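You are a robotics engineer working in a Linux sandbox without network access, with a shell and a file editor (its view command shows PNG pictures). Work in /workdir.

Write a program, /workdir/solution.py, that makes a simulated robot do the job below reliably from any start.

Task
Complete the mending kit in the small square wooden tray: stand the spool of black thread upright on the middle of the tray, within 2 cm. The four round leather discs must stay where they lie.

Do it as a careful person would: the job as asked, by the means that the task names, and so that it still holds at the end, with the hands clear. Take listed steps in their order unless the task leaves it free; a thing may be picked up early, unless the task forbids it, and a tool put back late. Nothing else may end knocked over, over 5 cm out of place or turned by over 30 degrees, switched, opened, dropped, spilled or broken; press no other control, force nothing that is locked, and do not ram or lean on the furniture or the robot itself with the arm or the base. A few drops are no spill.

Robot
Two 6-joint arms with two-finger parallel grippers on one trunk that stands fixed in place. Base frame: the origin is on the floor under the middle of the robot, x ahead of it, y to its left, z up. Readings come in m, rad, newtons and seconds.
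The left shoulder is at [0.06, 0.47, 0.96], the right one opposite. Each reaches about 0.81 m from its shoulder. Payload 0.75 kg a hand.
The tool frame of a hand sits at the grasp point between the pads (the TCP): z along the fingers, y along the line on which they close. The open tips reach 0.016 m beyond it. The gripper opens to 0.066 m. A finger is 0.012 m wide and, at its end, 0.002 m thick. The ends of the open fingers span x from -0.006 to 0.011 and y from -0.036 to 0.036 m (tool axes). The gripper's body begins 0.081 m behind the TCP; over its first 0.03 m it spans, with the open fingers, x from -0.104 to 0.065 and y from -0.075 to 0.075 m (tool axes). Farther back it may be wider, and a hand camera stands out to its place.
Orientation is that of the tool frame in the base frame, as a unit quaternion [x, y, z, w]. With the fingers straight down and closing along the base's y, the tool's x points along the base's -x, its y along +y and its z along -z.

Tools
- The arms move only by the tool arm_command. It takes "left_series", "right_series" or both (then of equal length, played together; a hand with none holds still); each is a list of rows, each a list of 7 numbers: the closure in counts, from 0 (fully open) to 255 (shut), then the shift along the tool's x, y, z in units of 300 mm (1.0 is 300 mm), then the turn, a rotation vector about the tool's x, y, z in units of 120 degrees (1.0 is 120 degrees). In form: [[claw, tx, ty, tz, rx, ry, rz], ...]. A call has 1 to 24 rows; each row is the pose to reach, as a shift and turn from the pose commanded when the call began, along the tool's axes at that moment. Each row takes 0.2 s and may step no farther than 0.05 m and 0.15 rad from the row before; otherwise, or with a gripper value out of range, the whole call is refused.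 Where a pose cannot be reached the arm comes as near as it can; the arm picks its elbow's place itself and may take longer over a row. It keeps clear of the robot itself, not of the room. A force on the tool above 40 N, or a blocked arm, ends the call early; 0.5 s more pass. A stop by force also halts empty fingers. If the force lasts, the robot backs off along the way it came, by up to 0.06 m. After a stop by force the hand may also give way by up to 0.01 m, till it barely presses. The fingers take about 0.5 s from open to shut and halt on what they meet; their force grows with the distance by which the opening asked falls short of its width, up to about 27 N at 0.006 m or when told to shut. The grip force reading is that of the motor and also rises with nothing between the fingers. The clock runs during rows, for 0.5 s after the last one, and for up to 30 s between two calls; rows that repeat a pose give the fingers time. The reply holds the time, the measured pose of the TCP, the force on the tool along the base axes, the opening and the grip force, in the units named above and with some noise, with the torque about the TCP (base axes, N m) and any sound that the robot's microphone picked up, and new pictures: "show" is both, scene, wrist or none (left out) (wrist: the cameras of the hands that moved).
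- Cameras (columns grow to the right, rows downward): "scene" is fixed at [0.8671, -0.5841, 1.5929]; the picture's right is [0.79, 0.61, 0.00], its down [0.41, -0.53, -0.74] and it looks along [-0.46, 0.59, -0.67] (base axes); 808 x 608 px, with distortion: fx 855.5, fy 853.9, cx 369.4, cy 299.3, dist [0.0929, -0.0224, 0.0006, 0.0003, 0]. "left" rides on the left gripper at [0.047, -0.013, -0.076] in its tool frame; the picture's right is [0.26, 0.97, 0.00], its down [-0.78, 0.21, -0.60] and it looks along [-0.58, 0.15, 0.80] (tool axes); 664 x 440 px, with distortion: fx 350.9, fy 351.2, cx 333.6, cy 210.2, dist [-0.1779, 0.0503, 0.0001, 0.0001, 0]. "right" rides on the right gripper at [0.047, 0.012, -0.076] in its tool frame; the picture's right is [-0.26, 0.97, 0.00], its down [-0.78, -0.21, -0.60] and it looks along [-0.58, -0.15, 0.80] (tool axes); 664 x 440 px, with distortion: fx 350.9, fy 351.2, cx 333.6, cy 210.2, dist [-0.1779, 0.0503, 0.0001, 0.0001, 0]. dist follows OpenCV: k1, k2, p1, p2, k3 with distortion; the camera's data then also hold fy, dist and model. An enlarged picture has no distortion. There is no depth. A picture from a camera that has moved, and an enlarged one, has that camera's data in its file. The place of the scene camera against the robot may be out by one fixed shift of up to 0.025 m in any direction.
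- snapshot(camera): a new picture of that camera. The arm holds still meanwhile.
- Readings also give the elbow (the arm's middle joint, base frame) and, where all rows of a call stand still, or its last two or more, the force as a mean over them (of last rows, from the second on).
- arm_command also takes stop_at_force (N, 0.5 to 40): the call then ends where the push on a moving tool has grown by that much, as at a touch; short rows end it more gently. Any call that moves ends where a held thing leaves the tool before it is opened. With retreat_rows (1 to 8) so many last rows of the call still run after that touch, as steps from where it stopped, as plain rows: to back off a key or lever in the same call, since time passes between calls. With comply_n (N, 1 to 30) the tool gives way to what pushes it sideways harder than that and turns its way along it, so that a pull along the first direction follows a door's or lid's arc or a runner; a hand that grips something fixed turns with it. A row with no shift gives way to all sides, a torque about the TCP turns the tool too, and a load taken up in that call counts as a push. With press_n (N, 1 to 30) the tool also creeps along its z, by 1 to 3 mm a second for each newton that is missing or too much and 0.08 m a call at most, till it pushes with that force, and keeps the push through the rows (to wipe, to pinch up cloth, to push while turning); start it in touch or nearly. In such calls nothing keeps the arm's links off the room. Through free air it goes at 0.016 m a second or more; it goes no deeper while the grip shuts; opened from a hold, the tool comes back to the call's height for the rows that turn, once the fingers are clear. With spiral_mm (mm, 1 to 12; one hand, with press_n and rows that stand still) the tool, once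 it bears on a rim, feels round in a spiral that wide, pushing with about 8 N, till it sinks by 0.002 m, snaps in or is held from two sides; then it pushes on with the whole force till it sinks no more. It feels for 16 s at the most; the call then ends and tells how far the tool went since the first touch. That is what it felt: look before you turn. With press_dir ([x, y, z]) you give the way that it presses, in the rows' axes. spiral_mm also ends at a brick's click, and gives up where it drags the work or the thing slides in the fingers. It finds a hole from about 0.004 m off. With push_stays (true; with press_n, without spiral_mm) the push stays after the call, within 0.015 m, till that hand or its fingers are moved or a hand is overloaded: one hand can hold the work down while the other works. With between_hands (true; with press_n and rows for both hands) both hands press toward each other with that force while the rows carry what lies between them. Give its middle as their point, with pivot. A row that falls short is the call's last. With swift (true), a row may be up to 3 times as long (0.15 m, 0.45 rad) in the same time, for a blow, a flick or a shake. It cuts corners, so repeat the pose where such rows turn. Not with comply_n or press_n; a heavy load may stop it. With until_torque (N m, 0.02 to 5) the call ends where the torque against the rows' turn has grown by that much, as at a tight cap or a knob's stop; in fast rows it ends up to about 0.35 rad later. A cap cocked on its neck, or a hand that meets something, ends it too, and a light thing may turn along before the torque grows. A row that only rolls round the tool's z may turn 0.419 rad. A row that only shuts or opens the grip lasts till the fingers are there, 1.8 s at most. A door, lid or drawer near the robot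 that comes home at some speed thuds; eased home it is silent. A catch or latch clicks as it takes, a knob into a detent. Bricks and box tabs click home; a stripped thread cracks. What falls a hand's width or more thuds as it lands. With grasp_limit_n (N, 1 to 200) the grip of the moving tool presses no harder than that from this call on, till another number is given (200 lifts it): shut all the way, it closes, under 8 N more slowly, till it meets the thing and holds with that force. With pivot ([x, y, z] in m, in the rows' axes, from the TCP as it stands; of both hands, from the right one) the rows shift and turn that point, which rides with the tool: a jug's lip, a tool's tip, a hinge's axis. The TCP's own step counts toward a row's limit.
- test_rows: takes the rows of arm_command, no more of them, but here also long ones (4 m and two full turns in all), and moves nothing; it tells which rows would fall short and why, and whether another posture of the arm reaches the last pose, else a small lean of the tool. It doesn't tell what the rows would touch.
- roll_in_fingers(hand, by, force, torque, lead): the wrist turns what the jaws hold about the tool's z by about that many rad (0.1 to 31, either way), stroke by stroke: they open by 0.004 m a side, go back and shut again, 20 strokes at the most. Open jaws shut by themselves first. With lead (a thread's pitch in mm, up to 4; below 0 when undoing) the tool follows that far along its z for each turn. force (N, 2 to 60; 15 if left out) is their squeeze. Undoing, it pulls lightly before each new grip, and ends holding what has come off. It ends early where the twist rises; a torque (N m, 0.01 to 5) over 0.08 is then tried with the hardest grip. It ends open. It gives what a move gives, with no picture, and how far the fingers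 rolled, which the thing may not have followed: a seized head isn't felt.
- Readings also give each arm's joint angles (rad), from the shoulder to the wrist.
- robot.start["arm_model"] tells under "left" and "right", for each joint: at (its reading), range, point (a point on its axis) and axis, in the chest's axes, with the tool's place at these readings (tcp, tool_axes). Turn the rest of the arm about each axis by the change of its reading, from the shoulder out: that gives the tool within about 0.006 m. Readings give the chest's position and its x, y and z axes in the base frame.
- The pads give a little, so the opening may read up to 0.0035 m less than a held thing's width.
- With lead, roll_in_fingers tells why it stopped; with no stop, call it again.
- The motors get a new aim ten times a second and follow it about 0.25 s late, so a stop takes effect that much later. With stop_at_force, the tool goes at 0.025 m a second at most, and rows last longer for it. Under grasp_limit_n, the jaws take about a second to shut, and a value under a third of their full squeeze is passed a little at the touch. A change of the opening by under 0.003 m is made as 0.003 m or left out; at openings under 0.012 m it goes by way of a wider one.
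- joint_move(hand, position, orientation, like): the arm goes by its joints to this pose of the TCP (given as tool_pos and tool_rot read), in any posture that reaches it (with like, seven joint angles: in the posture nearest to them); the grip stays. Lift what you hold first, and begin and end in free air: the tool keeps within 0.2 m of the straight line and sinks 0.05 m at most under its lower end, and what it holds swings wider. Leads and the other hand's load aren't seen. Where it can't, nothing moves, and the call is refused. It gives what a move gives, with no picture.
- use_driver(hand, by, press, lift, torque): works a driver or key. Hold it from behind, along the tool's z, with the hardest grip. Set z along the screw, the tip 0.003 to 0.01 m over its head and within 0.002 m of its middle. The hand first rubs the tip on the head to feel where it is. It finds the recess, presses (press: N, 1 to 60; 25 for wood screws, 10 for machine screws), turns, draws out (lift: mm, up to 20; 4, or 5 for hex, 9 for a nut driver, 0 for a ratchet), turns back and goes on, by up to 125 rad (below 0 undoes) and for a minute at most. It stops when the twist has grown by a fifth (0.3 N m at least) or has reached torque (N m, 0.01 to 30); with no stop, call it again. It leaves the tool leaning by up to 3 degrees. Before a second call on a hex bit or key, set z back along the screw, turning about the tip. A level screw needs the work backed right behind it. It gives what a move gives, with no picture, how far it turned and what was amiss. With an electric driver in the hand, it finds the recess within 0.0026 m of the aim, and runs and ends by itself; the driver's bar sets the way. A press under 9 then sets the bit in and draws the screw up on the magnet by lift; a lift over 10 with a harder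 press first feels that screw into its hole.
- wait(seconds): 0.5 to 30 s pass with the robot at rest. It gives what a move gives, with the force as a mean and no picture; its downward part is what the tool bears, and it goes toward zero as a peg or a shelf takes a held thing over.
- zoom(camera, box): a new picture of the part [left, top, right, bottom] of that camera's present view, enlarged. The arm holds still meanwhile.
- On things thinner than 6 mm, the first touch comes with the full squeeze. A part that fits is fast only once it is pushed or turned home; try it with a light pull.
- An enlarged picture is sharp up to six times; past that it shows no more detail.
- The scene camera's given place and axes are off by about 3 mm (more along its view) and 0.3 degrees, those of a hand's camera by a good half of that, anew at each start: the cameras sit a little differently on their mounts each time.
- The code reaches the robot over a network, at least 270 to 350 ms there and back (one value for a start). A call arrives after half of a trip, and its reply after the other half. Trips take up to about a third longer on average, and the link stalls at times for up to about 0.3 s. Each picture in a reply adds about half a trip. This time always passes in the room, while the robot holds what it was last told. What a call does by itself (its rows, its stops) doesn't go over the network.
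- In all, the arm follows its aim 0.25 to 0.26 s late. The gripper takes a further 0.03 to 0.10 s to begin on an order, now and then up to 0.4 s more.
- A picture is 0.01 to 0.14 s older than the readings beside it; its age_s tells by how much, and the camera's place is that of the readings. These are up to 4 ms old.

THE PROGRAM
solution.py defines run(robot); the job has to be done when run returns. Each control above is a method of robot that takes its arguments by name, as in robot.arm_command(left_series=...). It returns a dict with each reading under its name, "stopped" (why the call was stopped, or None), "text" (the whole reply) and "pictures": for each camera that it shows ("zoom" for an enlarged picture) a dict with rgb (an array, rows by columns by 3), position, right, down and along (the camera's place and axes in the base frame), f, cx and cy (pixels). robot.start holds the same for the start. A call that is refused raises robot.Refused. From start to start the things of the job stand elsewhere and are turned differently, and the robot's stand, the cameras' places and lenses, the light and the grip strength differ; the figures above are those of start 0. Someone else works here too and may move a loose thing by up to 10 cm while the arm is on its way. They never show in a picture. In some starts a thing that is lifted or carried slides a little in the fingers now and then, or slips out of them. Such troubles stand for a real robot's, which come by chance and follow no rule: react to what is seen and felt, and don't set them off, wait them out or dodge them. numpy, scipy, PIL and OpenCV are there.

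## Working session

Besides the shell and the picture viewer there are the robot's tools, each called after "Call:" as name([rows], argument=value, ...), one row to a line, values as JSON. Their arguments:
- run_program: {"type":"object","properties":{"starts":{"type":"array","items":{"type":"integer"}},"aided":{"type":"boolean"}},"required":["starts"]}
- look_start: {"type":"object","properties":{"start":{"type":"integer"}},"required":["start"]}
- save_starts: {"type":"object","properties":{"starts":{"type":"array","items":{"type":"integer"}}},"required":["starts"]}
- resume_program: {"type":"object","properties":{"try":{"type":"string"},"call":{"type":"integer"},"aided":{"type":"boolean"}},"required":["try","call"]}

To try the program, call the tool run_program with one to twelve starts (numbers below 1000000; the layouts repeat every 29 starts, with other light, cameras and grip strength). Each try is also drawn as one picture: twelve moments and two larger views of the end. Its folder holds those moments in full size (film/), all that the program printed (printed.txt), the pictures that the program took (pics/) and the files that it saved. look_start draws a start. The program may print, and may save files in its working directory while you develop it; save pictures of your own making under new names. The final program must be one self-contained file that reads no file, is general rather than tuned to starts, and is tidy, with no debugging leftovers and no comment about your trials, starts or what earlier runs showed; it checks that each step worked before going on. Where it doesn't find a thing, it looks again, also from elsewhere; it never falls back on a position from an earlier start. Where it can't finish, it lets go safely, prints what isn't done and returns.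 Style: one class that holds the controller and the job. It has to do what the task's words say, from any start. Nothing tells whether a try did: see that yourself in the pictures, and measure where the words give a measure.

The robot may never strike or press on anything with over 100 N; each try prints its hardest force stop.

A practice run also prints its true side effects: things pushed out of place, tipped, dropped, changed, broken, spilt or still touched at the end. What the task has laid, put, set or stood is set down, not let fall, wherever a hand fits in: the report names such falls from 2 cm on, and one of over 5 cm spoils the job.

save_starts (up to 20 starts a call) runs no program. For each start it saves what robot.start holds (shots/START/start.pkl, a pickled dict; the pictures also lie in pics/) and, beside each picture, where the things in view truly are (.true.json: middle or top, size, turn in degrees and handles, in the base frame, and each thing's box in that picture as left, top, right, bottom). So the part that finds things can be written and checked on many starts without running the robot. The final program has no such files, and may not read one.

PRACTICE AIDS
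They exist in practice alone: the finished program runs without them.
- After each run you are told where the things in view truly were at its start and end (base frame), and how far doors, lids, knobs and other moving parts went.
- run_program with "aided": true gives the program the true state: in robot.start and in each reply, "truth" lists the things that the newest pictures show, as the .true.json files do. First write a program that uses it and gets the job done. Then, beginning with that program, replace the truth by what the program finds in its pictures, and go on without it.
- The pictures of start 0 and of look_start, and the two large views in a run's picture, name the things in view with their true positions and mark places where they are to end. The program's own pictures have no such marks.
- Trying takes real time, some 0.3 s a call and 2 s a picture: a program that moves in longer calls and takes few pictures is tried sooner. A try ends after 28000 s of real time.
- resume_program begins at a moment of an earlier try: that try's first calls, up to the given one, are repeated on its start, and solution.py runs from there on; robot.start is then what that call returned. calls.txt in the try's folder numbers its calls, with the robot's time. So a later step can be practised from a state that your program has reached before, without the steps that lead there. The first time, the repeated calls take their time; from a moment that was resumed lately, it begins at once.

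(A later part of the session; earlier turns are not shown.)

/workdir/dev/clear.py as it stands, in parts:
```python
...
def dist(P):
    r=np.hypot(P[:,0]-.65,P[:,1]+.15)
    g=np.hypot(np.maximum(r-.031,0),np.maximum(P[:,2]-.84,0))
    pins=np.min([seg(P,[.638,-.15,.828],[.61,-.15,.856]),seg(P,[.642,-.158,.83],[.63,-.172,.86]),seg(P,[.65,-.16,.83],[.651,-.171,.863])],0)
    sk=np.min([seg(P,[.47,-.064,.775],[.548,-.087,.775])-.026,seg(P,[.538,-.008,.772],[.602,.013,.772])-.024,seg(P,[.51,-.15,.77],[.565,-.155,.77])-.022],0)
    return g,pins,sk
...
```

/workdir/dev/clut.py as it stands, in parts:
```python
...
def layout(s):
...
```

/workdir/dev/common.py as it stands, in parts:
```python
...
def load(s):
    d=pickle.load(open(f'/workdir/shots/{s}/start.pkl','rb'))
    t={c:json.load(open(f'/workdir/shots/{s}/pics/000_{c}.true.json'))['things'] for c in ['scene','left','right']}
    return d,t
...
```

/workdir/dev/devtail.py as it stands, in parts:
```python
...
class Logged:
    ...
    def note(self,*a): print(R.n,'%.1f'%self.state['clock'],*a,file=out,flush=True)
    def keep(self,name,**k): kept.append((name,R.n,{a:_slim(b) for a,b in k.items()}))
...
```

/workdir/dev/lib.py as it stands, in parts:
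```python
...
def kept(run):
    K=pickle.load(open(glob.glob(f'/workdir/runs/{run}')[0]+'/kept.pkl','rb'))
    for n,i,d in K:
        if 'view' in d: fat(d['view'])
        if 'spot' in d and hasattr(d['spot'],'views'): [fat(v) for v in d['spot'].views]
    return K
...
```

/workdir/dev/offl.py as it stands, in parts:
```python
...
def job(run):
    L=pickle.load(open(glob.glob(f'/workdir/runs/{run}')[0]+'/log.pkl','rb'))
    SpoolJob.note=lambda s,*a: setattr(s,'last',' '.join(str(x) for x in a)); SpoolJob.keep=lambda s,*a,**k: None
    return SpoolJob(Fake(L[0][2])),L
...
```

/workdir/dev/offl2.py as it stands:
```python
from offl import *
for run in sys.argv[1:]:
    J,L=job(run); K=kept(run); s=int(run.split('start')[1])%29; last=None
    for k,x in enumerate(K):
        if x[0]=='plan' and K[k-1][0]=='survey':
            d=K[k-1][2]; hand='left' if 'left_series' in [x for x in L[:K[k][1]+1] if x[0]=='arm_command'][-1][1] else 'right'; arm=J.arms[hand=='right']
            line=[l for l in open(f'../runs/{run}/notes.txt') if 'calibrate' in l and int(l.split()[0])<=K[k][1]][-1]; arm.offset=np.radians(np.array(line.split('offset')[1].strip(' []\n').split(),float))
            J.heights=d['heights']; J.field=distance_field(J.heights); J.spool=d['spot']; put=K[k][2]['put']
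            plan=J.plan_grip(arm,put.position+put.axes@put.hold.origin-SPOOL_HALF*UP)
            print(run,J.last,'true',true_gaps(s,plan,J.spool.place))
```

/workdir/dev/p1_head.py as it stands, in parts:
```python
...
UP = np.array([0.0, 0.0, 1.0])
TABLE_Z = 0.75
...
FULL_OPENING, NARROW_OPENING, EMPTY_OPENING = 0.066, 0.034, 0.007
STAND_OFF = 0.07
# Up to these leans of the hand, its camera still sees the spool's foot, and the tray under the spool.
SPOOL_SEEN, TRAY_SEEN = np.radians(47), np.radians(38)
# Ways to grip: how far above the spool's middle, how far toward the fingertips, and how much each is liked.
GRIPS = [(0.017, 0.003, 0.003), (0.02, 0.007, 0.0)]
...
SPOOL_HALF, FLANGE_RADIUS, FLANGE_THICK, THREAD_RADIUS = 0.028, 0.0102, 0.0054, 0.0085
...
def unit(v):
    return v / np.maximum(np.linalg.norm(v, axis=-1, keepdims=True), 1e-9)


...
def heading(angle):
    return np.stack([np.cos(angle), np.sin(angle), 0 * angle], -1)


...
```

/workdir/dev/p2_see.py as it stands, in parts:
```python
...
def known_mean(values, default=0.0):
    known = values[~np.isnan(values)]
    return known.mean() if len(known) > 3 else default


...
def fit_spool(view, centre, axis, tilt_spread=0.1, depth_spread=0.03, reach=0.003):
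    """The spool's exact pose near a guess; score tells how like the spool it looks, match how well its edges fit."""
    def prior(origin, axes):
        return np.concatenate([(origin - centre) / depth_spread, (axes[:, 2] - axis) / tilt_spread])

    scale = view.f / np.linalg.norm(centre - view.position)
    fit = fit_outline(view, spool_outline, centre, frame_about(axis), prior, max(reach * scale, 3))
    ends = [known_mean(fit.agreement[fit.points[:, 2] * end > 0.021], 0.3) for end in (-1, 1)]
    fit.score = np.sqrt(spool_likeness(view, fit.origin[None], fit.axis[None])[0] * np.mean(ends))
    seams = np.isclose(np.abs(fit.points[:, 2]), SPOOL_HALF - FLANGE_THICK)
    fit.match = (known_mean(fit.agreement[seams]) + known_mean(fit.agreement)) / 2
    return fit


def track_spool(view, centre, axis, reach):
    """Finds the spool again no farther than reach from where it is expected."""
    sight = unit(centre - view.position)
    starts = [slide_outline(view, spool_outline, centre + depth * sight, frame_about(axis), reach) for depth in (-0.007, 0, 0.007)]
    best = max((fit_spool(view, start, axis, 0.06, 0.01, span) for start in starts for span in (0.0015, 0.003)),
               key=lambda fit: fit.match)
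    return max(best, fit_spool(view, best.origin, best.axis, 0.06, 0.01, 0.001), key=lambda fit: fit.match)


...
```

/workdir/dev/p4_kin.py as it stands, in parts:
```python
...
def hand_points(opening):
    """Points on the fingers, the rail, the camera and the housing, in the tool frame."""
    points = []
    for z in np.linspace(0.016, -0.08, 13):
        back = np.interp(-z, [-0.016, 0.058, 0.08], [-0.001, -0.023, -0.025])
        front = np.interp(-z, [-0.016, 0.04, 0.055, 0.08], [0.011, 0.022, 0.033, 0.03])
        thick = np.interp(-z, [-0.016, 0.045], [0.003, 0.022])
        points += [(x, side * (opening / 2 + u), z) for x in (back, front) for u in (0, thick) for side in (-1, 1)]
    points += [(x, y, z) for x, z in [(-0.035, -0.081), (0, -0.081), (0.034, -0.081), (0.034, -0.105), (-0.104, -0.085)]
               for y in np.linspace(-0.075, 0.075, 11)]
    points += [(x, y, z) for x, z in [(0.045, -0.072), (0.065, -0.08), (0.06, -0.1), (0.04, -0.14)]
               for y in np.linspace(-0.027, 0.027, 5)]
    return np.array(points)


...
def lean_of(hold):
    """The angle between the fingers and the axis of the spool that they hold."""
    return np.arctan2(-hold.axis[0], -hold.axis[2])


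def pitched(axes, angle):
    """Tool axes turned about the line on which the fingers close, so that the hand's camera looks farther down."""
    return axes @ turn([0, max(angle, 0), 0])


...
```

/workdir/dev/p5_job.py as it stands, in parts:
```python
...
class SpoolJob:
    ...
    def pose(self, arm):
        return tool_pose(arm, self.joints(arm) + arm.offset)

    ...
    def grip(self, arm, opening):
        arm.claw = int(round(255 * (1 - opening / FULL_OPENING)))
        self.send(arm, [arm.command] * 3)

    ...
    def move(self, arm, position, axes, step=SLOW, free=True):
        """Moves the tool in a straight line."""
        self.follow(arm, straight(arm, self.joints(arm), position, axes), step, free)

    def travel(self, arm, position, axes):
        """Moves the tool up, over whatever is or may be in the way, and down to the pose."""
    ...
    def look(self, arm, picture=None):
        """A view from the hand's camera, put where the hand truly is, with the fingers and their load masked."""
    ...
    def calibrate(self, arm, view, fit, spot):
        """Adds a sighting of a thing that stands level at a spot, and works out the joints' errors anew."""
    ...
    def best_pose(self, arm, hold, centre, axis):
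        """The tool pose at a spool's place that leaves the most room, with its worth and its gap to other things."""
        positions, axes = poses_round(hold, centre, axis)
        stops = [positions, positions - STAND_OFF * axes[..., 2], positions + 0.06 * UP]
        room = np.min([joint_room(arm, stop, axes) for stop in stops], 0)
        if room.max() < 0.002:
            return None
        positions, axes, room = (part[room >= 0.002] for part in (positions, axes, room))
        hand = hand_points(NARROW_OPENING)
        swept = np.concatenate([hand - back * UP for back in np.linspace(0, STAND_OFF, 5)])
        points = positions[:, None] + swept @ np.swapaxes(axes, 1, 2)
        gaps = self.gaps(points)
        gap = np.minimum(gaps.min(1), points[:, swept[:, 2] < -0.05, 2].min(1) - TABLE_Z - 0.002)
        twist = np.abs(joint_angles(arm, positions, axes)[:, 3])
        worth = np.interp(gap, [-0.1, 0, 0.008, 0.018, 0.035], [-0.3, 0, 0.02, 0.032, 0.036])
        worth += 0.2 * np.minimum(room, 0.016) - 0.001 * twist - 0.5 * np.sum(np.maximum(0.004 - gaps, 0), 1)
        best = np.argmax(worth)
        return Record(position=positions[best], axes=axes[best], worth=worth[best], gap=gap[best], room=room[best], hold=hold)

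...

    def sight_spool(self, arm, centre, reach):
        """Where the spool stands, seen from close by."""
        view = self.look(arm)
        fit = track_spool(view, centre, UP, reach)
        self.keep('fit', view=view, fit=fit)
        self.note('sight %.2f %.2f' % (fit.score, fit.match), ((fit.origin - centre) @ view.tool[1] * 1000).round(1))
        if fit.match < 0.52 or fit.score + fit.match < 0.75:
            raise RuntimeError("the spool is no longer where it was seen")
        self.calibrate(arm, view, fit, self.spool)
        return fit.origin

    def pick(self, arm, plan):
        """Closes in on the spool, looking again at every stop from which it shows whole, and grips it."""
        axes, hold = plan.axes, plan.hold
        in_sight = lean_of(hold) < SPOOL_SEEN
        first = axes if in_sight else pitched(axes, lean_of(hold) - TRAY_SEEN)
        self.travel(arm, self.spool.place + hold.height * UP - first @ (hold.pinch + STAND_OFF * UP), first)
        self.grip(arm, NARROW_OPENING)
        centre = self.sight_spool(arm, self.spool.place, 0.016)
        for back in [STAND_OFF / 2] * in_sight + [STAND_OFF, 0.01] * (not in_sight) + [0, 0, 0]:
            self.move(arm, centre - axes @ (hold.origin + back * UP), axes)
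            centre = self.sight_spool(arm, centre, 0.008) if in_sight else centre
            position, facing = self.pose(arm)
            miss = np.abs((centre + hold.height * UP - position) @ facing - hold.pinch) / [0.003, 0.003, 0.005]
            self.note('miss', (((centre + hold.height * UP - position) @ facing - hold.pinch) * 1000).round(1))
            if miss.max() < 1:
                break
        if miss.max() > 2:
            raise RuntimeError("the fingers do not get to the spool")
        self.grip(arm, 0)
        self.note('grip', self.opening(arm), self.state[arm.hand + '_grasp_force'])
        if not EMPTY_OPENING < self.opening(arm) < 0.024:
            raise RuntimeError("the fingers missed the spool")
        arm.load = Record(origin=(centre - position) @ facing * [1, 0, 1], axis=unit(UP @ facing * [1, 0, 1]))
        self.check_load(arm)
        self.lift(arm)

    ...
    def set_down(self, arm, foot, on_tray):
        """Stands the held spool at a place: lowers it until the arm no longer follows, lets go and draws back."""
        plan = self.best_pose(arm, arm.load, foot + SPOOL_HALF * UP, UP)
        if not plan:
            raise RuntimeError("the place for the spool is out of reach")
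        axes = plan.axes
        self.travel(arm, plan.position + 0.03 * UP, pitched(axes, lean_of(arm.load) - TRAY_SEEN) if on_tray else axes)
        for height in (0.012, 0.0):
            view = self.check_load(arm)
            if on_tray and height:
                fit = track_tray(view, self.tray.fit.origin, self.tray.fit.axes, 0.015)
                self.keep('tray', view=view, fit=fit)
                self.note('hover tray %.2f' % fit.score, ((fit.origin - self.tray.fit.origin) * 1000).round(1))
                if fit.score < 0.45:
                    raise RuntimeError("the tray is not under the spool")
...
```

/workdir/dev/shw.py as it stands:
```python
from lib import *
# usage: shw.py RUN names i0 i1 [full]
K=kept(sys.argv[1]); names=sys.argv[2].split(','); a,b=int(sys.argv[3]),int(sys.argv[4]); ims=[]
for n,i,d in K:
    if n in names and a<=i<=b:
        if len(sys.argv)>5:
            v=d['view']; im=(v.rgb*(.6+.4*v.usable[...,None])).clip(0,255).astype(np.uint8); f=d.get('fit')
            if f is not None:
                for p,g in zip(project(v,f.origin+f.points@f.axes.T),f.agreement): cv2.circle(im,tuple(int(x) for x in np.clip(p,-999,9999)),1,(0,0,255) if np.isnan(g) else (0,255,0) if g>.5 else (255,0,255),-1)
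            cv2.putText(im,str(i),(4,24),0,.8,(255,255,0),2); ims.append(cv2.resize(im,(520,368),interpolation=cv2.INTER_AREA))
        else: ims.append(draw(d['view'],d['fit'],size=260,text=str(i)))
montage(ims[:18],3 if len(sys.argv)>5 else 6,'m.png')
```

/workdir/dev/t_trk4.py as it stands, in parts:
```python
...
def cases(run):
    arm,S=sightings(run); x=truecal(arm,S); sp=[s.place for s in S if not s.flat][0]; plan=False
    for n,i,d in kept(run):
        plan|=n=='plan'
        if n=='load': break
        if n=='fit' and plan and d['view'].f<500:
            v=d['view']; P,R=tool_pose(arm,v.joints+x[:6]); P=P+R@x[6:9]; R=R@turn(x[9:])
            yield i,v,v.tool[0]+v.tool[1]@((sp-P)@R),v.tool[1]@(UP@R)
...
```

Call:
run_program(starts=[5,12,15,19,27,2,6,13], aided=true)

```text
start 5: the program ran to its end; ended at 45 s after 26 calls; force stops 0; side effects: none; picture: runs/013_start5/film.png
truly, at the start (base frame, m): thread spool middle [0.67, -0.134, 0.778], turned 171.0 degrees; wooden tray top [0.48, 0.073, 0.754], turned -79.0 degrees; leather disc middle [0.448, 0.094, 0.756], turned -79.0 degrees; leather disc middle [0.459, 0.041, 0.756], turned -79.0 degrees; wooden tray middle [0.48, 0.073, 0.756], turned -79.0 degrees; leather disc middle [0.501, 0.105, 0.756], turned -79.0 degrees; leather disc middle [0.512, 0.052, 0.756], turned -79.0 degrees; yarn end middle [0.488, -0.092, 0.751]; satin band middle [0.572, -0.471, 0.77], its own corners [[0.561, -0.415, 0.789], [0.557, -0.508, 0.789], [0.587, -0.517, 0.75], [0.58, -0.429, 0.789]], 26% lying open
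truly, at the end (base frame, m): thread spool middle [0.67, -0.134, 0.778], turned 171.0 degrees; wooden tray top [0.48, 0.073, 0.754], turned -79.0 degrees; sewing needle middle [0.635, -0.197, 0.842], turned 130.0 degrees; sewing needle middle [0.633, -0.216, 0.845], turned 130.0 degrees; yarn tangle middle [0.638, -0.16, 0.762]; part-used yarn skein middle [0.572, -0.136, 0.769]; pincushion middle [0.653, -0.216, 0.816], turned 130.0 degrees; banded yarn skein middle [0.605, -0.062, 0.774]; steel pin middle [0.643, -0.226, 0.845], turned 130.0 degrees; thread end middle [0.659, -0.224, 0.835]; steel pin middle [0.646, -0.229, 0.845], turned 130.0 degrees; stem glass middle [0.653, -0.216, 0.795], turned -90.0 degrees; yarn skein middle [0.709, -0.053, 0.77]; sewing pin middle [0.736, -0.204, 0.756], turned -93.0 degrees; sewing pin middle [0.742, -0.192, 0.756], turned 47.0 degrees; sewing pin middle [0.748, -0.195, 0.756], turned -70.0 degrees
                                                   ~~~~~~~~~~^^
  File "solution.py", line 1145, in fetch
    self.pick(arm, plan)
    ~~~~~~~~~^^^^^^^^^^^
  File "solution.py", line 1014, in pick
    for back in [STAND_OFF / 2] * in_sight + [STAND_OFF, 0.01] * (not in_sight) + [0, 0, 0]:
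                ~~~~~~~~~~~~~~~~^~~~~~~~~~
TypeError: can't multiply sequence by non-int of type 'numpy.bool'

start 12: the program ran to its end; ended at 57 s after 34 calls; force stops 0; side effects: stuck needle is still touched; picture: runs/013_start12/film.png
truly, at the start (base frame, m): thread spool middle [0.672, -0.14, 0.778], turned -158.0 degrees; wooden tray top [0.463, -0.011, 0.754], turned 114.0 degrees; sewing needle middle [0.635, -0.197, 0.842], turned 130.0 degrees; thread end middle [0.659, -0.224, 0.835]; clear lid middle [0.578, -0.304, 0.752], turned 85.0 degrees; pincushion middle [0.653, -0.216, 0.816], turned 130.0 degrees; clear box middle [0.655, -0.35, 0.79], turned 96.0 degrees; part-used yarn skein middle [0.572, -0.136, 0.769]; stem glass middle [0.653, -0.216, 0.795], turned -90.0 degrees; yarn end middle [0.488, -0.092, 0.751]; crochet spike middle [0.643, -0.341, 0.763]; satin band middle [0.572, -0.471, 0.77], its own corners [[0.561, -0.415, 0.789], [0.557, -0.508, 0.789], [0.587, -0.517, 0.75], [0.58, -0.429, 0.789]], 26% lying open; satin band middle [0.602, -0.452, 0.77], its own corners [[0.587, -0.409, 0.75], [0.589, -0.488, 0.789], [0.621, -0.493, 0.789], [0.618, -0.417, 0.789]], 29% lying open; crochet spike middle [0.662, -0.352, 0.767]; yarn tangle middle [0.638, -0.16, 0.762]; leather disc middle [0.427, 0.002, 0.756], turned 114.0 degrees
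truly, at the end (base frame, m): thread spool middle [0.672, -0.14, 0.778], turned -158.0 degrees; wooden tray top [0.463, -0.011, 0.754], turned 114.0 degrees; sewing needle middle [0.635, -0.197, 0.842], turned 130.0 degrees; sewing needle middle [0.633, -0.216, 0.845], turned 130.0 degrees; steel pin middle [0.649, -0.224, 0.842], turned 130.0 degrees; pincushion middle [0.653, -0.216, 0.816], turned 130.0 degrees; steel pin middle [0.643, -0.226, 0.845], turned 130.0 degrees; thread end middle [0.659, -0.224, 0.835]; steel pin middle [0.646, -0.229, 0.845], turned 130.0 degrees; steel pin middle [0.651, -0.23, 0.84], turned 130.0 degrees; stem glass middle [0.653, -0.216, 0.795], turned -90.0 degrees; yarn tangle middle [0.638, -0.16, 0.762]; part-used yarn skein middle [0.572, -0.136, 0.769]; banded yarn skein middle [0.605, -0.062, 0.774]; sewing pin middle [0.736, -0.204, 0.756], turned -93.0 degrees; yarn skein middle [0.709, -0.053, 0.77]
                                                   ~~~~~~~~~~^^
  File "solution.py", line 1145, in fetch
    self.pick(arm, plan)
    ~~~~~~~~~^^^^^^^^^^^
  File "solution.py", line 1014, in pick
    for back in [STAND_OFF / 2] * in_sight + [STAND_OFF, 0.01] * (not in_sight) + [0, 0, 0]:
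                ~~~~~~~~~~~~~~~~^~~~~~~~~~
TypeError: can't multiply sequence by non-int of type 'numpy.bool'

start 15: the program ran to its end; ended at 43 s after 26 calls; force stops 0; side effects: none; picture: runs/013_start15/film.png
truly, at the start (base frame, m): thread spool middle [0.675, -0.12, 0.778], turned -169.0 degrees; wooden tray top [0.467, 0.079, 0.754], turned 146.0 degrees; leather disc middle [0.429, 0.072, 0.756], turned 146.0 degrees; leather disc middle [0.46, 0.117, 0.756], turned 146.0 degrees; wooden tray middle [0.467, 0.079, 0.756], turned 146.0 degrees; leather disc middle [0.474, 0.041, 0.756], turned 146.0 degrees; leather disc middle [0.505, 0.086, 0.756], turned 146.0 degrees; yarn end middle [0.488, -0.092, 0.751]; banded yarn skein middle [0.605, -0.062, 0.774]; part-used yarn skein middle [0.572, -0.136, 0.769]; satin band middle [0.572, -0.471, 0.77], its own corners [[0.561, -0.415, 0.789], [0.557, -0.508, 0.789], [0.587, -0.517, 0.75], [0.581, -0.429, 0.789]], 26% lying open; count key middle [0.515, -1.043, 0.775], slid to -0.0 (shut 0.0, open 0.002); masked display head middle [0.716, -0.562, 0.91], turned -90.0 degrees
truly, at the end (base frame, m): thread spool middle [0.675, -0.12, 0.778], turned -169.0 degrees; wooden tray top [0.467, 0.079, 0.754], turned 146.0 degrees; sewing needle middle [0.635, -0.197, 0.842], turned 130.0 degrees; sewing needle middle [0.633, -0.216, 0.845], turned 130.0 degrees; yarn tangle middle [0.638, -0.16, 0.762]; pincushion middle [0.653, -0.216, 0.816], turned 130.0 degrees; steel pin middle [0.649, -0.224, 0.842], turned 130.0 degrees; banded yarn skein middle [0.605, -0.062, 0.774]; steel pin middle [0.643, -0.226, 0.845], turned 130.0 degrees; thread end middle [0.659, -0.224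, 0.835]; steel pin middle [0.646, -0.229, 0.845], turned 130.0 degrees; part-used yarn skein middle [0.572, -0.136, 0.769]; steel pin middle [0.651, -0.23, 0.84], turned 130.0 degrees; stem glass middle [0.653, -0.216, 0.795], turned -90.0 degrees; yarn skein middle [0.709, -0.053, 0.77]; sewing pin middle [0.748, -0.195, 0.756], turned -70.0 degrees
truly, parts that move: count key slides from 0 (shut) to 2 (open) mm: -0 at the start, -0 to -0 on the way, -0 at the end
                                                   ~~~~~~~~~~^^
  File "solution.py", line 1145, in fetch
    self.pick(arm, plan)
    ~~~~~~~~~^^^^^^^^^^^
  File "solution.py", line 1014, in pick
    for back in [STAND_OFF / 2] * in_sight + [STAND_OFF, 0.01] * (not in_sight) + [0, 0, 0]:
                ~~~~~~~~~~~~~~~~^~~~~~~~~~
TypeError: can't multiply sequence by non-int of type 'numpy.bool'

start 19: the program ran to its end; ended at 43 s after 26 calls; force stops 0; side effects: none; picture: runs/013_start19/film.png
truly, at the start (base frame, m): thread spool middle [0.675, -0.136, 0.778], turned -107.0 degrees; wooden tray top [0.496, 0.032, 0.754], turned -106.0 degrees; leather disc middle [0.477, 0.065, 0.756], turned -106.0 degrees; leather disc middle [0.463, 0.013, 0.756], turned -106.0 degrees; yarn end middle [0.488, -0.092, 0.751]; sewing needle middle [0.633, -0.216, 0.845], turned 130.0 degrees; wooden tray middle [0.496, 0.032, 0.756], turned -106.0 degrees; sewing needle middle [0.635, -0.197, 0.842], turned 130.0 degrees; part-used yarn skein middle [0.572, -0.136, 0.769]; steel pin middle [0.643, -0.226, 0.845], turned 130.0 degrees; steel pin middle [0.646, -0.229, 0.845], turned 130.0 degrees; leather disc middle [0.529, 0.051, 0.756], turned -106.0 degrees; leather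 disc middle [0.515, -0.001, 0.756], turned -106.0 degrees; thread end middle [0.659, -0.224, 0.835]; pincushion middle [0.653, -0.216, 0.816], turned 130.0 degrees; banded yarn skein middle [0.605, -0.062, 0.774]
truly, at the end (base frame, m): thread spool middle [0.675, -0.136, 0.778], turned -107.0 degrees; wooden tray top [0.496, 0.032, 0.754], turned -106.0 degrees; sewing needle middle [0.635, -0.198, 0.84], turned 132.0 degrees; sewing needle middle [0.633, -0.217, 0.845], turned 131.0 degrees; pincushion middle [0.653, -0.216, 0.816], turned 131.0 degrees; steel pin middle [0.649, -0.224, 0.842], turned 131.0 degrees; steel pin middle [0.644, -0.226, 0.845], turned 131.0 degrees; thread end middle [0.661, -0.224, 0.835]; steel pin middle [0.647, -0.229, 0.845], turned 131.0 degrees; yarn tangle middle [0.638, -0.16, 0.762]; steel pin middle [0.651, -0.23, 0.84], turned 131.0 degrees; stem glass middle [0.653, -0.216, 0.795], turned -90.0 degrees; part-used yarn skein middle [0.572, -0.136, 0.769]; banded yarn skein middle [0.605, -0.062, 0.774]; yarn skein middle [0.709, -0.053, 0.77]; sewing pin middle [0.736, -0.204, 0.756], turned -93.0 degrees
                                                   ~~~~~~~~~~^^
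  File "solution.py", line 1145, in fetch
    self.pick(arm, plan)
    ~~~~~~~~~^^^^^^^^^^^
  File "solution.py", line 1014, in pick
    for back in [STAND_OFF / 2] * in_sight + [STAND_OFF, 0.01] * (not in_sight) + [0, 0, 0]:
                ~~~~~~~~~~~~~~~~^~~~~~~~~~
TypeError: can't multiply sequence by non-int of type 'numpy.bool'

start 27: the program ran to its end; ended at 46 s after 26 calls; force stops 0; side effects: none; picture: runs/013_start27/film.png
truly, at the start (base frame, m): thread spool middle [0.671, -0.112, 0.778], turned 175.0 degrees; wooden tray top [0.475, 0.092, 0.754], turned 40.0 degrees; leather disc middle [0.437, 0.095, 0.756], turned 40.0 degrees; leather disc middle [0.478, 0.13, 0.756], turned 40.0 degrees; wooden tray middle [0.475, 0.092, 0.756], turned 40.0 degrees; leather disc middle [0.472, 0.054, 0.756], turned 40.0 degrees; leather disc middle [0.513, 0.089, 0.756], turned 40.0 degrees; yarn end middle [0.488, -0.092, 0.751]; satin band middle [0.572, -0.471, 0.77], its own corners [[0.561, -0.415, 0.789], [0.557, -0.508, 0.789], [0.587, -0.517, 0.75], [0.581, -0.429, 0.789]], 26% lying open; count key middle [0.515, -1.043, 0.775], slid to -0.0 (shut 0.0, open 0.002); masked display head middle [0.716, -0.562, 0.91], turned -90.0 degrees; banded yarn skein middle [0.605, -0.062, 0.774]; satin band middle [0.602, -0.452, 0.77], its own corners [[0.587, -0.409, 0.75], [0.589, -0.488, 0.789], [0.621, -0.493, 0.789], [0.618, -0.417, 0.789]], 29% lying open
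truly, at the end (base frame, m): thread spool middle [0.671, -0.112, 0.778], turned 175.0 degrees; wooden tray top [0.475, 0.092, 0.754], turned 40.0 degrees; sewing needle middle [0.635, -0.197, 0.842], turned 130.0 degrees; sewing needle middle [0.633, -0.216, 0.845], turned 130.0 degrees; banded yarn skein middle [0.605, -0.062, 0.774]; yarn tangle middle [0.638, -0.16, 0.762]; pincushion middle [0.653, -0.216, 0.816], turned 130.0 degrees; steel pin middle [0.649, -0.224, 0.842], turned 130.0 degrees; steel pin middle [0.643, -0.226, 0.845], turned 130.0 degrees; thread end middle [0.659, -0.224, 0.835]; part-used yarn skein middle [0.572, -0.136, 0.769]; steel pin middle [0.646, -0.229, 0.845], turned 130.0 degrees; steel pin middle [0.651, -0.23, 0.84], turned 130.0 degrees; stem glass middle [0.653, -0.216, 0.795], turned -90.0 degrees; yarn skein middle [0.709, -0.053, 0.77]; sewing pin middle [0.736, -0.203, 0.756], turned -93.0 degrees
truly, parts that move: count key slides from 0 (shut) to 2 (open) mm: -0 at the start, -0 to -0 on the way, -0 at the end
                                                   ~~~~~~~~~~^^
  File "solution.py", line 1145, in fetch
    self.pick(arm, plan)
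    ~~~~~~~~~^^^^^^^^^^^
  File "solution.py", line 1014, in pick
    for back in [STAND_OFF / 2] * in_sight + [STAND_OFF, 0.01] * (not in_sight) + [0, 0, 0]:
                ~~~~~~~~~~~~~~~~^~~~~~~~~~
TypeError: can't multiply sequence by non-int of type 'numpy.bool'

start 2: the program ran to its end; ended at 43 s after 26 calls; force stops 0; side effects: none; picture: runs/013_start2/film.png
truly, at the start (base frame, m): thread spool middle [0.634, 0.082, 0.778], turned -130.0 degrees; wooden tray top [0.456, -0.067, 0.754], turned 123.0 degrees; leather disc middle [0.419, -0.059, 0.756], turned 123.0 degrees; leather disc middle [0.448, -0.104, 0.756], turned 123.0 degrees; wooden tray middle [0.456, -0.067, 0.756], turned 123.0 degrees; leather disc middle [0.464, -0.03, 0.756], turned 123.0 degrees; leather disc middle [0.493, -0.075, 0.756], turned 123.0 degrees; yarn end middle [0.551, -0.144, 0.751]; wool needle middle [0.639, 0.124, 0.751], turned 113.0 degrees; banded yarn skein middle [0.613, -0.04, 0.774]; part-used yarn skein middle [0.642, -0.116, 0.769]; yarn skein middle [0.68, 0.04, 0.77]; yarn tangle middle [0.706, -0.086, 0.762]
truly, at the end (base frame, m): thread spool middle [0.634, 0.082, 0.778], turned -130.0 degrees; wooden tray top [0.456, -0.067, 0.754], turned 123.0 degrees; wool needle middle [0.639, 0.124, 0.751], turned 113.0 degrees; yarn skein middle [0.68, 0.04, 0.77]; banded yarn skein middle [0.613, -0.04, 0.774]; crochet hook middle [0.772, 0.057, 0.752], turned 76.0 degrees; leather disc middle [0.464, -0.03, 0.756], turned 123.0 degrees; leather disc middle [0.493, -0.075, 0.756], turned 123.0 degrees; yarn tangle middle [0.706, -0.086, 0.762]; part-used yarn skein middle [0.642, -0.116, 0.769]; wooden tray middle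 [0.456, -0.067, 0.756], turned 123.0 degrees; sewing pin middle [0.809, -0.033, 0.756], turned -25.0 degrees; sewing pin middle [0.82, -0.014, 0.755], turned 27.0 degrees; leather disc middle [0.419, -0.059, 0.756], turned 123.0 degrees; sewing pin middle [0.802, -0.035, 0.756], turned 92.0 degrees; pincushion middle [0.756, -0.115, 0.816], turned 175.0 degrees
                                                   ~~~~~~~~~~^^
  File "solution.py", line 1145, in fetch
    self.pick(arm, plan)
    ~~~~~~~~~^^^^^^^^^^^
  File "solution.py", line 1014, in pick
    for back in [STAND_OFF / 2] * in_sight + [STAND_OFF, 0.01] * (not in_sight) + [0, 0, 0]:
                ~~~~~~~~~~~~~~~~^~~~~~~~~~
TypeError: can't multiply sequence by non-int of type 'numpy.bool'

start 6: the program ran to its end; ended at 41 s after 24 calls; force stops 0; side effects: none; picture: runs/013_start6/film.png
truly, at the start (base frame, m): thread spool middle [0.64, 0.153, 0.778], turned 153.0 degrees; wooden tray top [0.662, -0.149, 0.754], turned 9.0 degrees; fringe trim middle [0.54, 0.6, 0.764]; wool needle middle [0.513, 0.074, 0.751], turned -157.0 degrees; leather disc middle [0.631, -0.126, 0.756], turned 9.0 degrees; leather disc middle [0.64, -0.18, 0.756], turned 9.0 degrees; wooden tray middle [0.662, -0.149, 0.756], turned 9.0 degrees; leather disc middle [0.684, -0.118, 0.756], turned 9.0 degrees
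truly, at the end (base frame, m): thread spool middle [0.64, 0.153, 0.778], turned 153.0 degrees; wooden tray top [0.662, -0.149, 0.754], turned 9.0 degrees; yarn skein middle [0.596, 0.114, 0.77]; crochet hook middle [0.58, 0.206, 0.752], turned 166.0 degrees; sewing pin middle [0.67, 0.243, 0.756], turned 65.0 degrees; sewing pin middle [0.662, 0.233, 0.755], turned -43.0 degrees; sewing pin middle [0.651, 0.254, 0.755], turned 117.0 degrees; sewing pin middle [0.684, 0.24, 0.756], turned 42.0 degrees; sewing needle middle [0.751, 0.164, 0.842], turned -95.0 degrees; yarn tangle middle [0.723, 0.14, 0.762]; sewing pin middle [0.672, 0.236, 0.756], turned -178.0 degrees; banded yarn skein middle [0.676, 0.047, 0.774]; sewing pin middle [0.677, 0.242, 0.756], turned 165.0 degrees; pincushion middle [0.752, 0.19, 0.816], turned -95.0 degrees; thread end middle [0.753, 0.2, 0.835]; sewing pin middle [0.681, 0.237, 0.755], turned -163.0 degrees
                                                   ~~~~~~~~~~^^
  File "solution.py", line 1145, in fetch
    self.pick(arm, plan)
    ~~~~~~~~~^^^^^^^^^^^
  File "solution.py", line 1014, in pick
    for back in [STAND_OFF / 2] * in_sight + [STAND_OFF, 0.01] * (not in_sight) + [0, 0, 0]:
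                ~~~~~~~~~~~~~~~~^~~~~~~~~~
TypeError: can't multiply sequence by non-int of type 'numpy.bool'

start 13: the program ran to its end; ended at 40 s after 24 calls; force stops 0; side effects: none; picture: runs/013_start13/film.png
truly, at the start (base frame, m): thread spool middle [0.645, 0.148, 0.778], turned 74.0 degrees; wooden tray top [0.638, -0.089, 0.754], turned -126.0 degrees; wool needle middle [0.513, 0.074, 0.751], turned -157.0 degrees; leather disc middle [0.6, -0.095, 0.756], turned -126.0 degrees; fringed eye patch middle [0.437, 0.336, 0.752], its own corners [[0.393, 0.217, 0.752], [0.568, 0.32, 0.752], [0.495, 0.446, 0.752], [0.306, 0.363, 0.752]], 100% lying open; leather disc middle [0.632, -0.052, 0.756], turned -126.0 degrees; wooden tray middle [0.638, -0.089, 0.756], turned -126.0 degrees; leather disc middle [0.644, -0.127, 0.756], turned -126.0 degrees; yarn skein middle [0.596, 0.114, 0.77]; leather disc middle [0.675, -0.083, 0.756], turned -126.0 degrees; crochet hook middle [0.58, 0.206, 0.752], turned 166.0 degrees; banded yarn skein middle [0.676, 0.047, 0.774]
truly, at the end (base frame, m): thread spool middle [0.645, 0.148, 0.778], turned 74.0 degrees; wooden tray top [0.638, -0.089, 0.754], turned -126.0 degrees; yarn skein middle [0.596, 0.114, 0.77]; crochet hook middle [0.58, 0.206, 0.752], turned 166.0 degrees; sewing needle middle [0.751, 0.164, 0.842], turned -95.0 degrees; sewing pin middle [0.67, 0.243, 0.756], turned 65.0 degrees; sewing pin middle [0.662, 0.233, 0.755], turned -43.0 degrees; yarn tangle middle [0.723, 0.14, 0.762]; sewing pin middle [0.684, 0.24, 0.756], turned 42.0 degrees; sewing pin middle [0.651, 0.254, 0.755], turned 117.0 degrees; banded yarn skein middle [0.676, 0.047, 0.774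]; sewing pin middle [0.672, 0.236, 0.756], turned -178.0 degrees; pincushion middle [0.752, 0.19, 0.816], turned -95.0 degrees; thread end middle [0.753, 0.2, 0.835]; sewing pin middle [0.677, 0.242, 0.756], turned 165.0 degrees; steel pin middle [0.76, 0.193, 0.842], turned -95.0 degrees
                                                   ~~~~~~~~~~^^
  File "solution.py", line 1145, in fetch
    self.pick(arm, plan)
    ~~~~~~~~~^^^^^^^^^^^
  File "solution.py", line 1014, in pick
    for back in [STAND_OFF / 2] * in_sight + [STAND_OFF, 0.01] * (not in_sight) + [0, 0, 0]:
                ~~~~~~~~~~~~~~~~^~~~~~~~~~
TypeError: can't multiply sequence by non-int of type 'numpy.bool'
```

```bash
cd /workdir/dev && for s in 5 12 15 19 27; do grep -h -e plan -e sight ../runs/013_start$s/notes.txt | cut -c1-130; done; cat > t_desc.py <<'E'
from offl import *
for run in sys.argv[1:]:
    J,L=job(run); K=kept(run); s=int(run.split('start')[1])%29; R,t,sp,tr,_=layout(s)
    d=[d for n,i,d in K if n=='fit'][-1]; p,ax=d['view'].tool; spool=d['fit'].origin
    for op in(.066,.034):
        H=hand_points(op); o=[]
        for up in(0,.01,.02,.04):
            P=H@ax.T+p+up*UP-spool+np.r_[sp,.778]; P[:,:2]=(P[:,:2]-t)@R; D=dist(P); o.append((round(D[0].min()*1000),round(D[1].min()*1000)))
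            if up==0: w=H[np.argmin(D[1])]
        print(run,op,o,w)
E
python t_desc.py 013_start12 013_start19 013_start5 013_start15; python - <<'E'
import pickle
L=pickle.load(open('/workdir/runs/013_start19/log.pkl','rb'))
for t in L[-1][2]['truth']:
    if 'needle' in t['name'] or 'steel' in t['name']: print(t)
E
python shw.py 013_start12 fit 30 99 full; cp m.png m0.png; python shw.py 013_start19 fit 20 99 full; python -c "
import cv2,numpy as np
a=cv2.imread('m0.png')[:368,:520];b=cv2.imread('m.png')[:368,:520]
f=cv2.imread('/workdir/runs/013_start12/film.png');print(f.shape)
cv2.imwrite('m.png',np.hstack([a,b]))"; ls ../runs/013_start12/film
```

```text
23 37.5 plan right lean 46.0 0.02 | gap 0.006 room 0.002 yaw -34 | gap 0.067 room 0.018 yaw -15
26 44.5 sight 0.56 0.74 [ 1.1 -1.1 -3.3]
    self.pick(arm, plan)
    for back in [STAND_OFF / 2] * in_sight + [STAND_OFF, 0.01] * (not in_sight) + [0, 0, 0]:
23 36.6 plan right lean 42.0 0.02 | gap 0.001 room 0.002 yaw -15 | gap 0.055 room 0.017 yaw -14
31 48.9 plan right lean 42.0 0.02 | gap 0.003 room 0.002 yaw -15 | gap 0.070 room 0.017 yaw -11
34 56.3 sight 0.48 0.78 [  5.2   1.8 -10.3]
    self.pick(arm, plan)
    for back in [STAND_OFF / 2] * in_sight + [STAND_OFF, 0.01] * (not in_sight) + [0, 0, 0]:
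23 36.3 plan right lean 40.0 0.02 | gap 0.009 room 0.005 yaw -20 | gap 0.078 room 0.018 yaw -2
26 42.6 sight 0.68 0.78 [ 2.9 -2.1 -2.4]
    self.pick(arm, plan)
    for back in [STAND_OFF / 2] * in_sight + [STAND_OFF, 0.01] * (not in_sight) + [0, 0, 0]:
23 36.2 plan right lean 40.0 0.017 | gap 0.003 room 0.006 yaw -18 | gap 0.058 room 0.018 yaw -2
26 42.8 sight 0.68 0.82 [ 0.6  0.6 -1.9]
    self.pick(arm, plan)
    for back in [STAND_OFF / 2] * in_sight + [STAND_OFF, 0.01] * (not in_sight) + [0, 0, 0]:
23 38.8 plan right lean 42.0 0.02 | gap 0.008 room 0.003 yaw -18 | gap 0.074 room 0.019 yaw 0
26 45.6 sight 0.39 0.77 [ 3.9  0.3 -8.4]
    self.pick(arm, plan)
    for back in [STAND_OFF / 2] * in_sight + [STAND_OFF, 0.01] * (not in_sight) + [0, 0, 0]:
013_start12 0.066 [(0, 3), (2, 2), (12, 10), (32, 25)] [ 0.0141 -0.041   0.    ]
013_start12 0.034 [(13, 7), (15, 6), (19, 12), (35, 27)] [ 0.0173 -0.03   -0.016 ]
013_start19 0.066 [(8, 7), (9, 3), (15, 8), (34, 24)] [ 0.0157 -0.0435 -0.008 ]
013_start19 0.034 [(23, 16), (25, 16), (28, 19), (41, 31)] [ 0.0173 -0.03   -0.016 ]
013_start5 0.066 [(27, 21), (29, 22), (34, 25), (46, 31)] [-0.0058 -0.041   0.    ]
013_start5 0.034 [(41, 36), (43, 38), (47, 40), (56, 45)] [-0.0081 -0.0275 -0.008 ]
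013_start15 0.066 [(27, 18), (29, 21), (34, 26), (48, 39)] [ 0.0173 -0.046  -0.016 ]
013_start15 0.034 [(42, 33), (44, 36), (48, 39), (59, 50)] [ 0.0173 -0.03   -0.016 ]
{'name': 'sewing needle', 'centre': [0.635, -0.198, 0.84], 'size': [0.029, 0.008, 0.029], 'yaw': 132.0, 'tilt': 5, 'foot_top_z': [0.824, 0.856]}
{'name': 'sewing needle', 'centre': [0.633, -0.217, 0.845], 'size': [0.001, 0.014, 0.038], 'yaw': 131.0, 'tilt': 0, 'foot_top_z': [0.826, 0.864]}
{'name': 'steel pin', 'centre': [0.649, -0.224, 0.842], 'size': [0.002, 0.007, 0.027], 'yaw': 131.0, 'tilt': 0, 'foot_top_z': [0.828, 0.855]}
{'name': 'steel pin', 'centre': [0.644, -0.226, 0.845], 'size': [0.004, 0.012, 0.034], 'yaw': 131.0, 'tilt': 0, 'foot_top_z': [0.828, 0.863]}
{'name': 'steel pin', 'centre': [0.647, -0.229, 0.845], 'size': [0.007, 0.015, 0.033], 'yaw': 131.0, 'tilt': 0, 'foot_top_z': [0.829, 0.862]}
{'name': 'steel pin', 'centre': [0.651, -0.23, 0.84], 'size': [0.009, 0.007, 0.027], 'yaw': 131.0, 'tilt': 0, 'foot_top_z': [0.826, 0.854]}
(1000, 1280, 3)
00_0s.png
01_9s.png
02_16s.png
03_16s.png
04_21s.png
05_29s.png
06_34s.png
07_41s.png
08_46s.png
09_46s.png
10_54s.png
11_57s.png
```

View /workdir/dev/m.png

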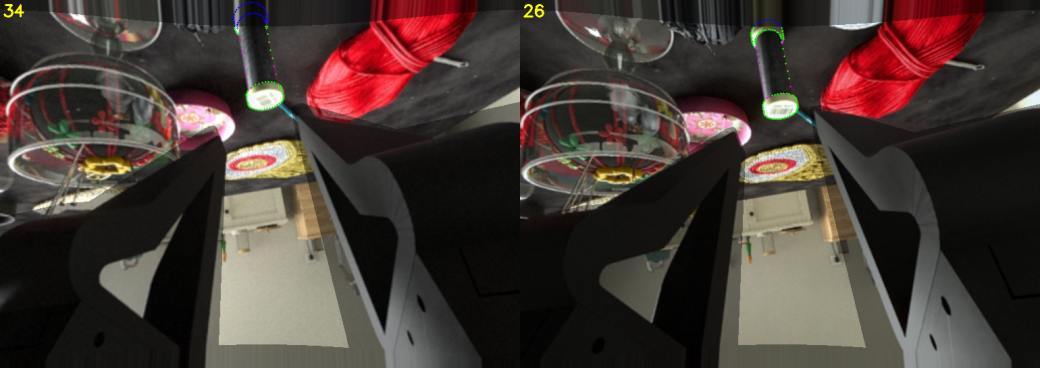

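```bash
cd /workdir/dev && python - <<'E'
s=open('p4_kin.py').read()
s=s.replace("points += [(x, side * (opening / 2 + u), z) for x in (back, front) for u in (0, thick) for side in (-1, 1)]",
"points += [(x, side * (opening / 2 + thick), z) for x in np.linspace(back, front, 5) for side in (-1, 1)]\n        points += [(front, side * opening / 2, z) for side in (-1, 1)]")
s=s.replace('''    points += [(x, y, z) for x, z in [(-0.035, -0.081), (0, -0.081), (0.034, -0.081), (0.034, -0.105), (-0.104, -0.085)]
               for y in np.linspace(-0.075, 0.075, 11)]
''','''    rail = [(x, -0.081) for x in np.linspace(-0.035, 0.034, 6)] + [(0.034, -0.105), (-0.104, -0.085)]
    points += [(x, y, z) for x, z in rail for y in np.linspace(-0.075, 0.075, 13)]
''')
open('p4_kin.py','w').write(s)

s=open('p2_see.py').read()
a=s.index("    seams = np.isclose"); b=s.index("def track_spool")
s=s[:a]+'''    fit.seams = [known_mean(fit.agreement[np.isclose(fit.points[:, 2], end * (SPOOL_HALF - FLANGE_THICK))]) for end in (-1, 1)]
    fit.match = (np.mean(fit.seams) + known_mean(fit.agreement)) / 2
    return fit


'''+s[b:]
open('p2_see.py','w').write(s)

s=open('p5_job.py').read()
s=s.replace('''        hand = hand_points(NARROW_OPENING)
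        swept = np.concatenate([hand - back * UP for back in np.linspace(0, STAND_OFF, 5)])
        points = positions[:, None] + swept @ np.swapaxes(axes, 1, 2)
        gaps = self.gaps(points)
        gap = np.minimum(gaps.min(1), points[:, swept[:, 2] < -0.05, 2].min(1) - TABLE_Z - 0.002)
''','''        hand = hand_points(NARROW_OPENING)
        points = positions[:, None] + hand @ np.swapaxes(axes, 1, 2)
        gaps = np.array([self.gaps(points - back * STAND_OFF * axes[:, None, :, 2] + rise * UP).min(1) for back, rise in
                         [(0, 0), (0.2, 0), (0.4, 0), (0.6, 0), (0.8, 0), (1, 0), (0.9, 0.012), (1, 0.03)]])
        gap = np.minimum(gaps.min(0), points[:, hand[:, 2] < -0.05, 2].min(1) - TABLE_Z - 0.002)
''')
s=s.replace("- 0.5 * np.sum(np.maximum(0.004 - gaps, 0), 1)","+ 0.5 * np.sum(np.minimum(gaps - 0.006, 0), 0)")
a=s.index('    def sight_spool('); b=s.index("        if miss.max() > 2:")
s=s[:a]+'''    def sight_spool(self, arm, centre, reach):
        """Where the spool stands, seen from close by; the place expected if only its top shows."""
        view = self.look(arm)
        fit = track_spool(view, centre, UP, reach)
        self.keep('fit', view=view, fit=fit)
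        self.note('sight %.2f %.2f' % (fit.score, fit.match), np.round(fit.seams, 2), ((fit.origin - centre) @ view.tool[1] * 1000).round(1))
        if min(fit.seams) > 0.4 and fit.match > 0.52 and fit.score > 0.15:
            self.calibrate(arm, view, fit, self.spool)
            return fit.origin
        if fit.seams[1] > 0.5 and np.linalg.norm(np.cross(fit.origin - centre, unit(centre - view.position))) < 0.006:
            return centre
        raise RuntimeError("the spool is no longer where it was seen")

    def pick(self, arm, plan):
        """Closes in on the spool, looking again at every stop from which it shows well, and grips it."""
        axes, hold = plan.axes, plan.hold
        in_sight = lean_of(hold) < SPOOL_SEEN
        steep = pitched(axes, lean_of(hold) - FOOT_SEEN)
        self.grip(arm, NARROW_OPENING)
        self.travel(arm, self.spool.place + hold.height * UP - steep @ (hold.pinch + STAND_OFF * UP), steep)
        centre = self.sight_spool(arm, self.spool.place, 0.016)
        if not in_sight:
            self.move(arm, centre - axes @ (hold.origin + STAND_OFF * UP), axes)
        for back in (STAND_OFF / 2, 0, 0, 0):
            self.move(arm, centre - axes @ (hold.origin + back * UP), axes)
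            if in_sight:
                centre = self.sight_spool(arm, centre, 0.008)
            position, facing = self.pose(arm)
            miss = np.abs((centre + hold.height * UP - position) @ facing - hold.pinch) / [0.003, 0.003, 0.005]
            self.note('miss', (((centre + hold.height * UP - position) @ facing - hold.pinch) * 1000).round(1))
            if miss.max() < 1:
                break
'''+s[b:]
s=s.replace("lean_of(arm.load) - TRAY_SEEN","lean_of(arm.load) - FOOT_SEEN")
open('p5_job.py','w').write(s)
s=open('p1_head.py').read()
s=s.replace('''# Up to these leans of the hand, its camera still sees the spool's foot, and the tray under the spool.
SPOOL_SEEN, TRAY_SEEN = np.radians(47), np.radians(38)
''','''# Up to these leans of the hand, its camera sees the spool well enough, and also the ground round its foot.
SPOOL_SEEN, FOOT_SEEN = np.radians(47), np.radians(35)
''')
open('p1_head.py','w').write(s)
E
python offl2.py 012_start12 013_start12 013_start19 013_start5 013_start15 013_start27 012_start14 012_start25 012_start11; python t_trk2.py 011_start1 011_start14 012_start11 2>&1 | tail -1 >/dev/null; cat > t_seam.py <<'E'
from t_trk4 import *
for run in sys.argv[1:]:
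    o=[]
    for i,v,c,ax in cases(run):
        f=track_spool(v,c,ax,.008); W=[track_spool(v,c+.04*heading(np.array(a)),ax,.008) for a in np.arange(0,6,.8)]
        o.append('%d: %.2f %.2f %s wrong %d/%d'%(i,f.score,f.match,np.round(f.seams,2),sum(min(w.seams)>.4 and w.match>.52 and w.score>.15 for w in W),sum(w.seams[1]>.5 for w in W)))
    print(run,*o,sep=' | ')
E
python t_seam.py 012_start14 012_start25 012_start11 011_start14 011_start25 011_start7 011_start9 012_start3
```

```text
012_start12 plan right lean 58.0 0.02 | gap 0.006 room 0.004 yaw -30 | gap 0.045 room 0.016 yaw -59 true [10, 11, 1]
012_start12 plan right lean 58.0 0.02 | gap 0.006 room 0.003 yaw -30 | gap 0.045 room 0.020 yaw -56 true [10, 11, 1]
012_start12 plan right lean 58.0 0.02 | gap 0.006 room 0.004 yaw -30 | gap 0.045 room 0.016 yaw -59 true [10, 11, 1]
012_start12 plan right lean 58.0 0.02 | gap 0.008 room 0.005 yaw -30 | gap 0.045 room 0.016 yaw -59 true [10, 11, 1]
012_start12 plan right lean 56.0 0.02 | gap 0.005 room 0.004 yaw -30 | gap 0.048 room 0.017 yaw -59 true [10, 11, 5]
012_start12 plan left lean 16.0 0.017 | gap 0.092 room 0.029 yaw -3 | gap 0.084 room 0.016 yaw -4 true [16, 27, 28]
013_start12 plan right lean 58.0 0.02 | gap 0.006 room 0.004 yaw -30 | gap 0.045 room 0.020 yaw -56 true [10, 11, 1]
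013_start19 plan right lean 46.0 0.017 | gap 0.002 room 0.002 yaw -30 | gap 0.058 room 0.018 yaw -17 true [12, 9, 10]
013_start5 plan right lean 46.0 0.02 | gap 0.006 room 0.002 yaw -34 | gap 0.067 room 0.018 yaw -15 true [17, 19, 11]
013_start15 plan right lean 46.0 0.02 | gap 0.010 room 0.005 yaw -29 | gap 0.067 room 0.017 yaw -17 true [25, 14, 12]
013_start27 plan right lean 46.0 0.02 | gap 0.008 room 0.004 yaw -24 | gap 0.067 room 0.018 yaw -15 true [23, 12, 9]
012_start14 plan right lean 46.0 0.017 | gap 0.011 room 0.016 yaw -23 | gap 0.061 room 0.017 yaw -75 true [14, 24, 9]
012_start25 plan right lean 36.0 0.02 | gap 0.018 room 0.017 yaw 43 | gap 0.064 room 0.020 yaw 3 true [32, 49, 12]
012_start11 plan right lean 36.0 0.017 | gap 0.020 room 0.018 yaw -19 | gap 0.073 room 0.022 yaw -2 true [21, 28, 21]
012_start14 | 26: 0.56 0.79 [0.84 0.8 ] wrong 0/1 | 28: 0.59 0.63 [0.81 0.42] wrong 0/3 | 30: 0.62 0.65 [0.75 0.62] wrong 0/3
012_start25 | 26: 0.67 0.79 [0.9  0.71] wrong 0/4 | 28: 0.63 0.78 [0.9  0.73] wrong 0/2 | 30: 0.59 0.81 [0.83 0.91] wrong 0/2
012_start11 | 27: 0.70 0.90 [0.95 0.91] wrong 0/2 | 29: 0.57 0.82 [0.93 0.85] wrong 0/2 | 31: 0.55 0.68 [0.83 0.53] wrong 0/3
011_start14 | 25: 0.56 0.73 [0.84 0.65] wrong 0/2 | 27: 0.78 0.64 [0.8  0.49] wrong 0/4 | 29: 0.58 0.66 [0.72 0.62] wrong 0/5
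011_start25 | 25: 0.68 0.79 [0.89 0.71] wrong 0/3 | 27: 0.66 0.80 [0.88 0.8 ] wrong 0/2 | 29: 0.53 0.66 [0.58 0.77] wrong 0/4
011_start7 | 25: 0.78 0.88 [0.91 0.9 ] wrong 0/1 | 27: 0.75 0.83 [0.84 0.88] wrong 0/1 | 29: 0.74 0.75 [0.82 0.77] wrong 0/2
011_start9 | 25: 0.71 0.83 [0.93 0.8 ] wrong 0/1 | 27: 0.75 0.84 [0.91 0.83] wrong 0/0 | 29: 0.67 0.69 [0.77 0.56] wrong 0/1 | 31: 0.62 0.74 [0.8  0.67] wrong 0/0
012_start3 | 24: 0.36 0.57 [0.79 0.55] wrong 0/3 | 26: 0.36 0.66 [0.85 0.64] wrong 0/3 | 28: 0.38 0.66 [0.71 0.74] wrong 0/6
```

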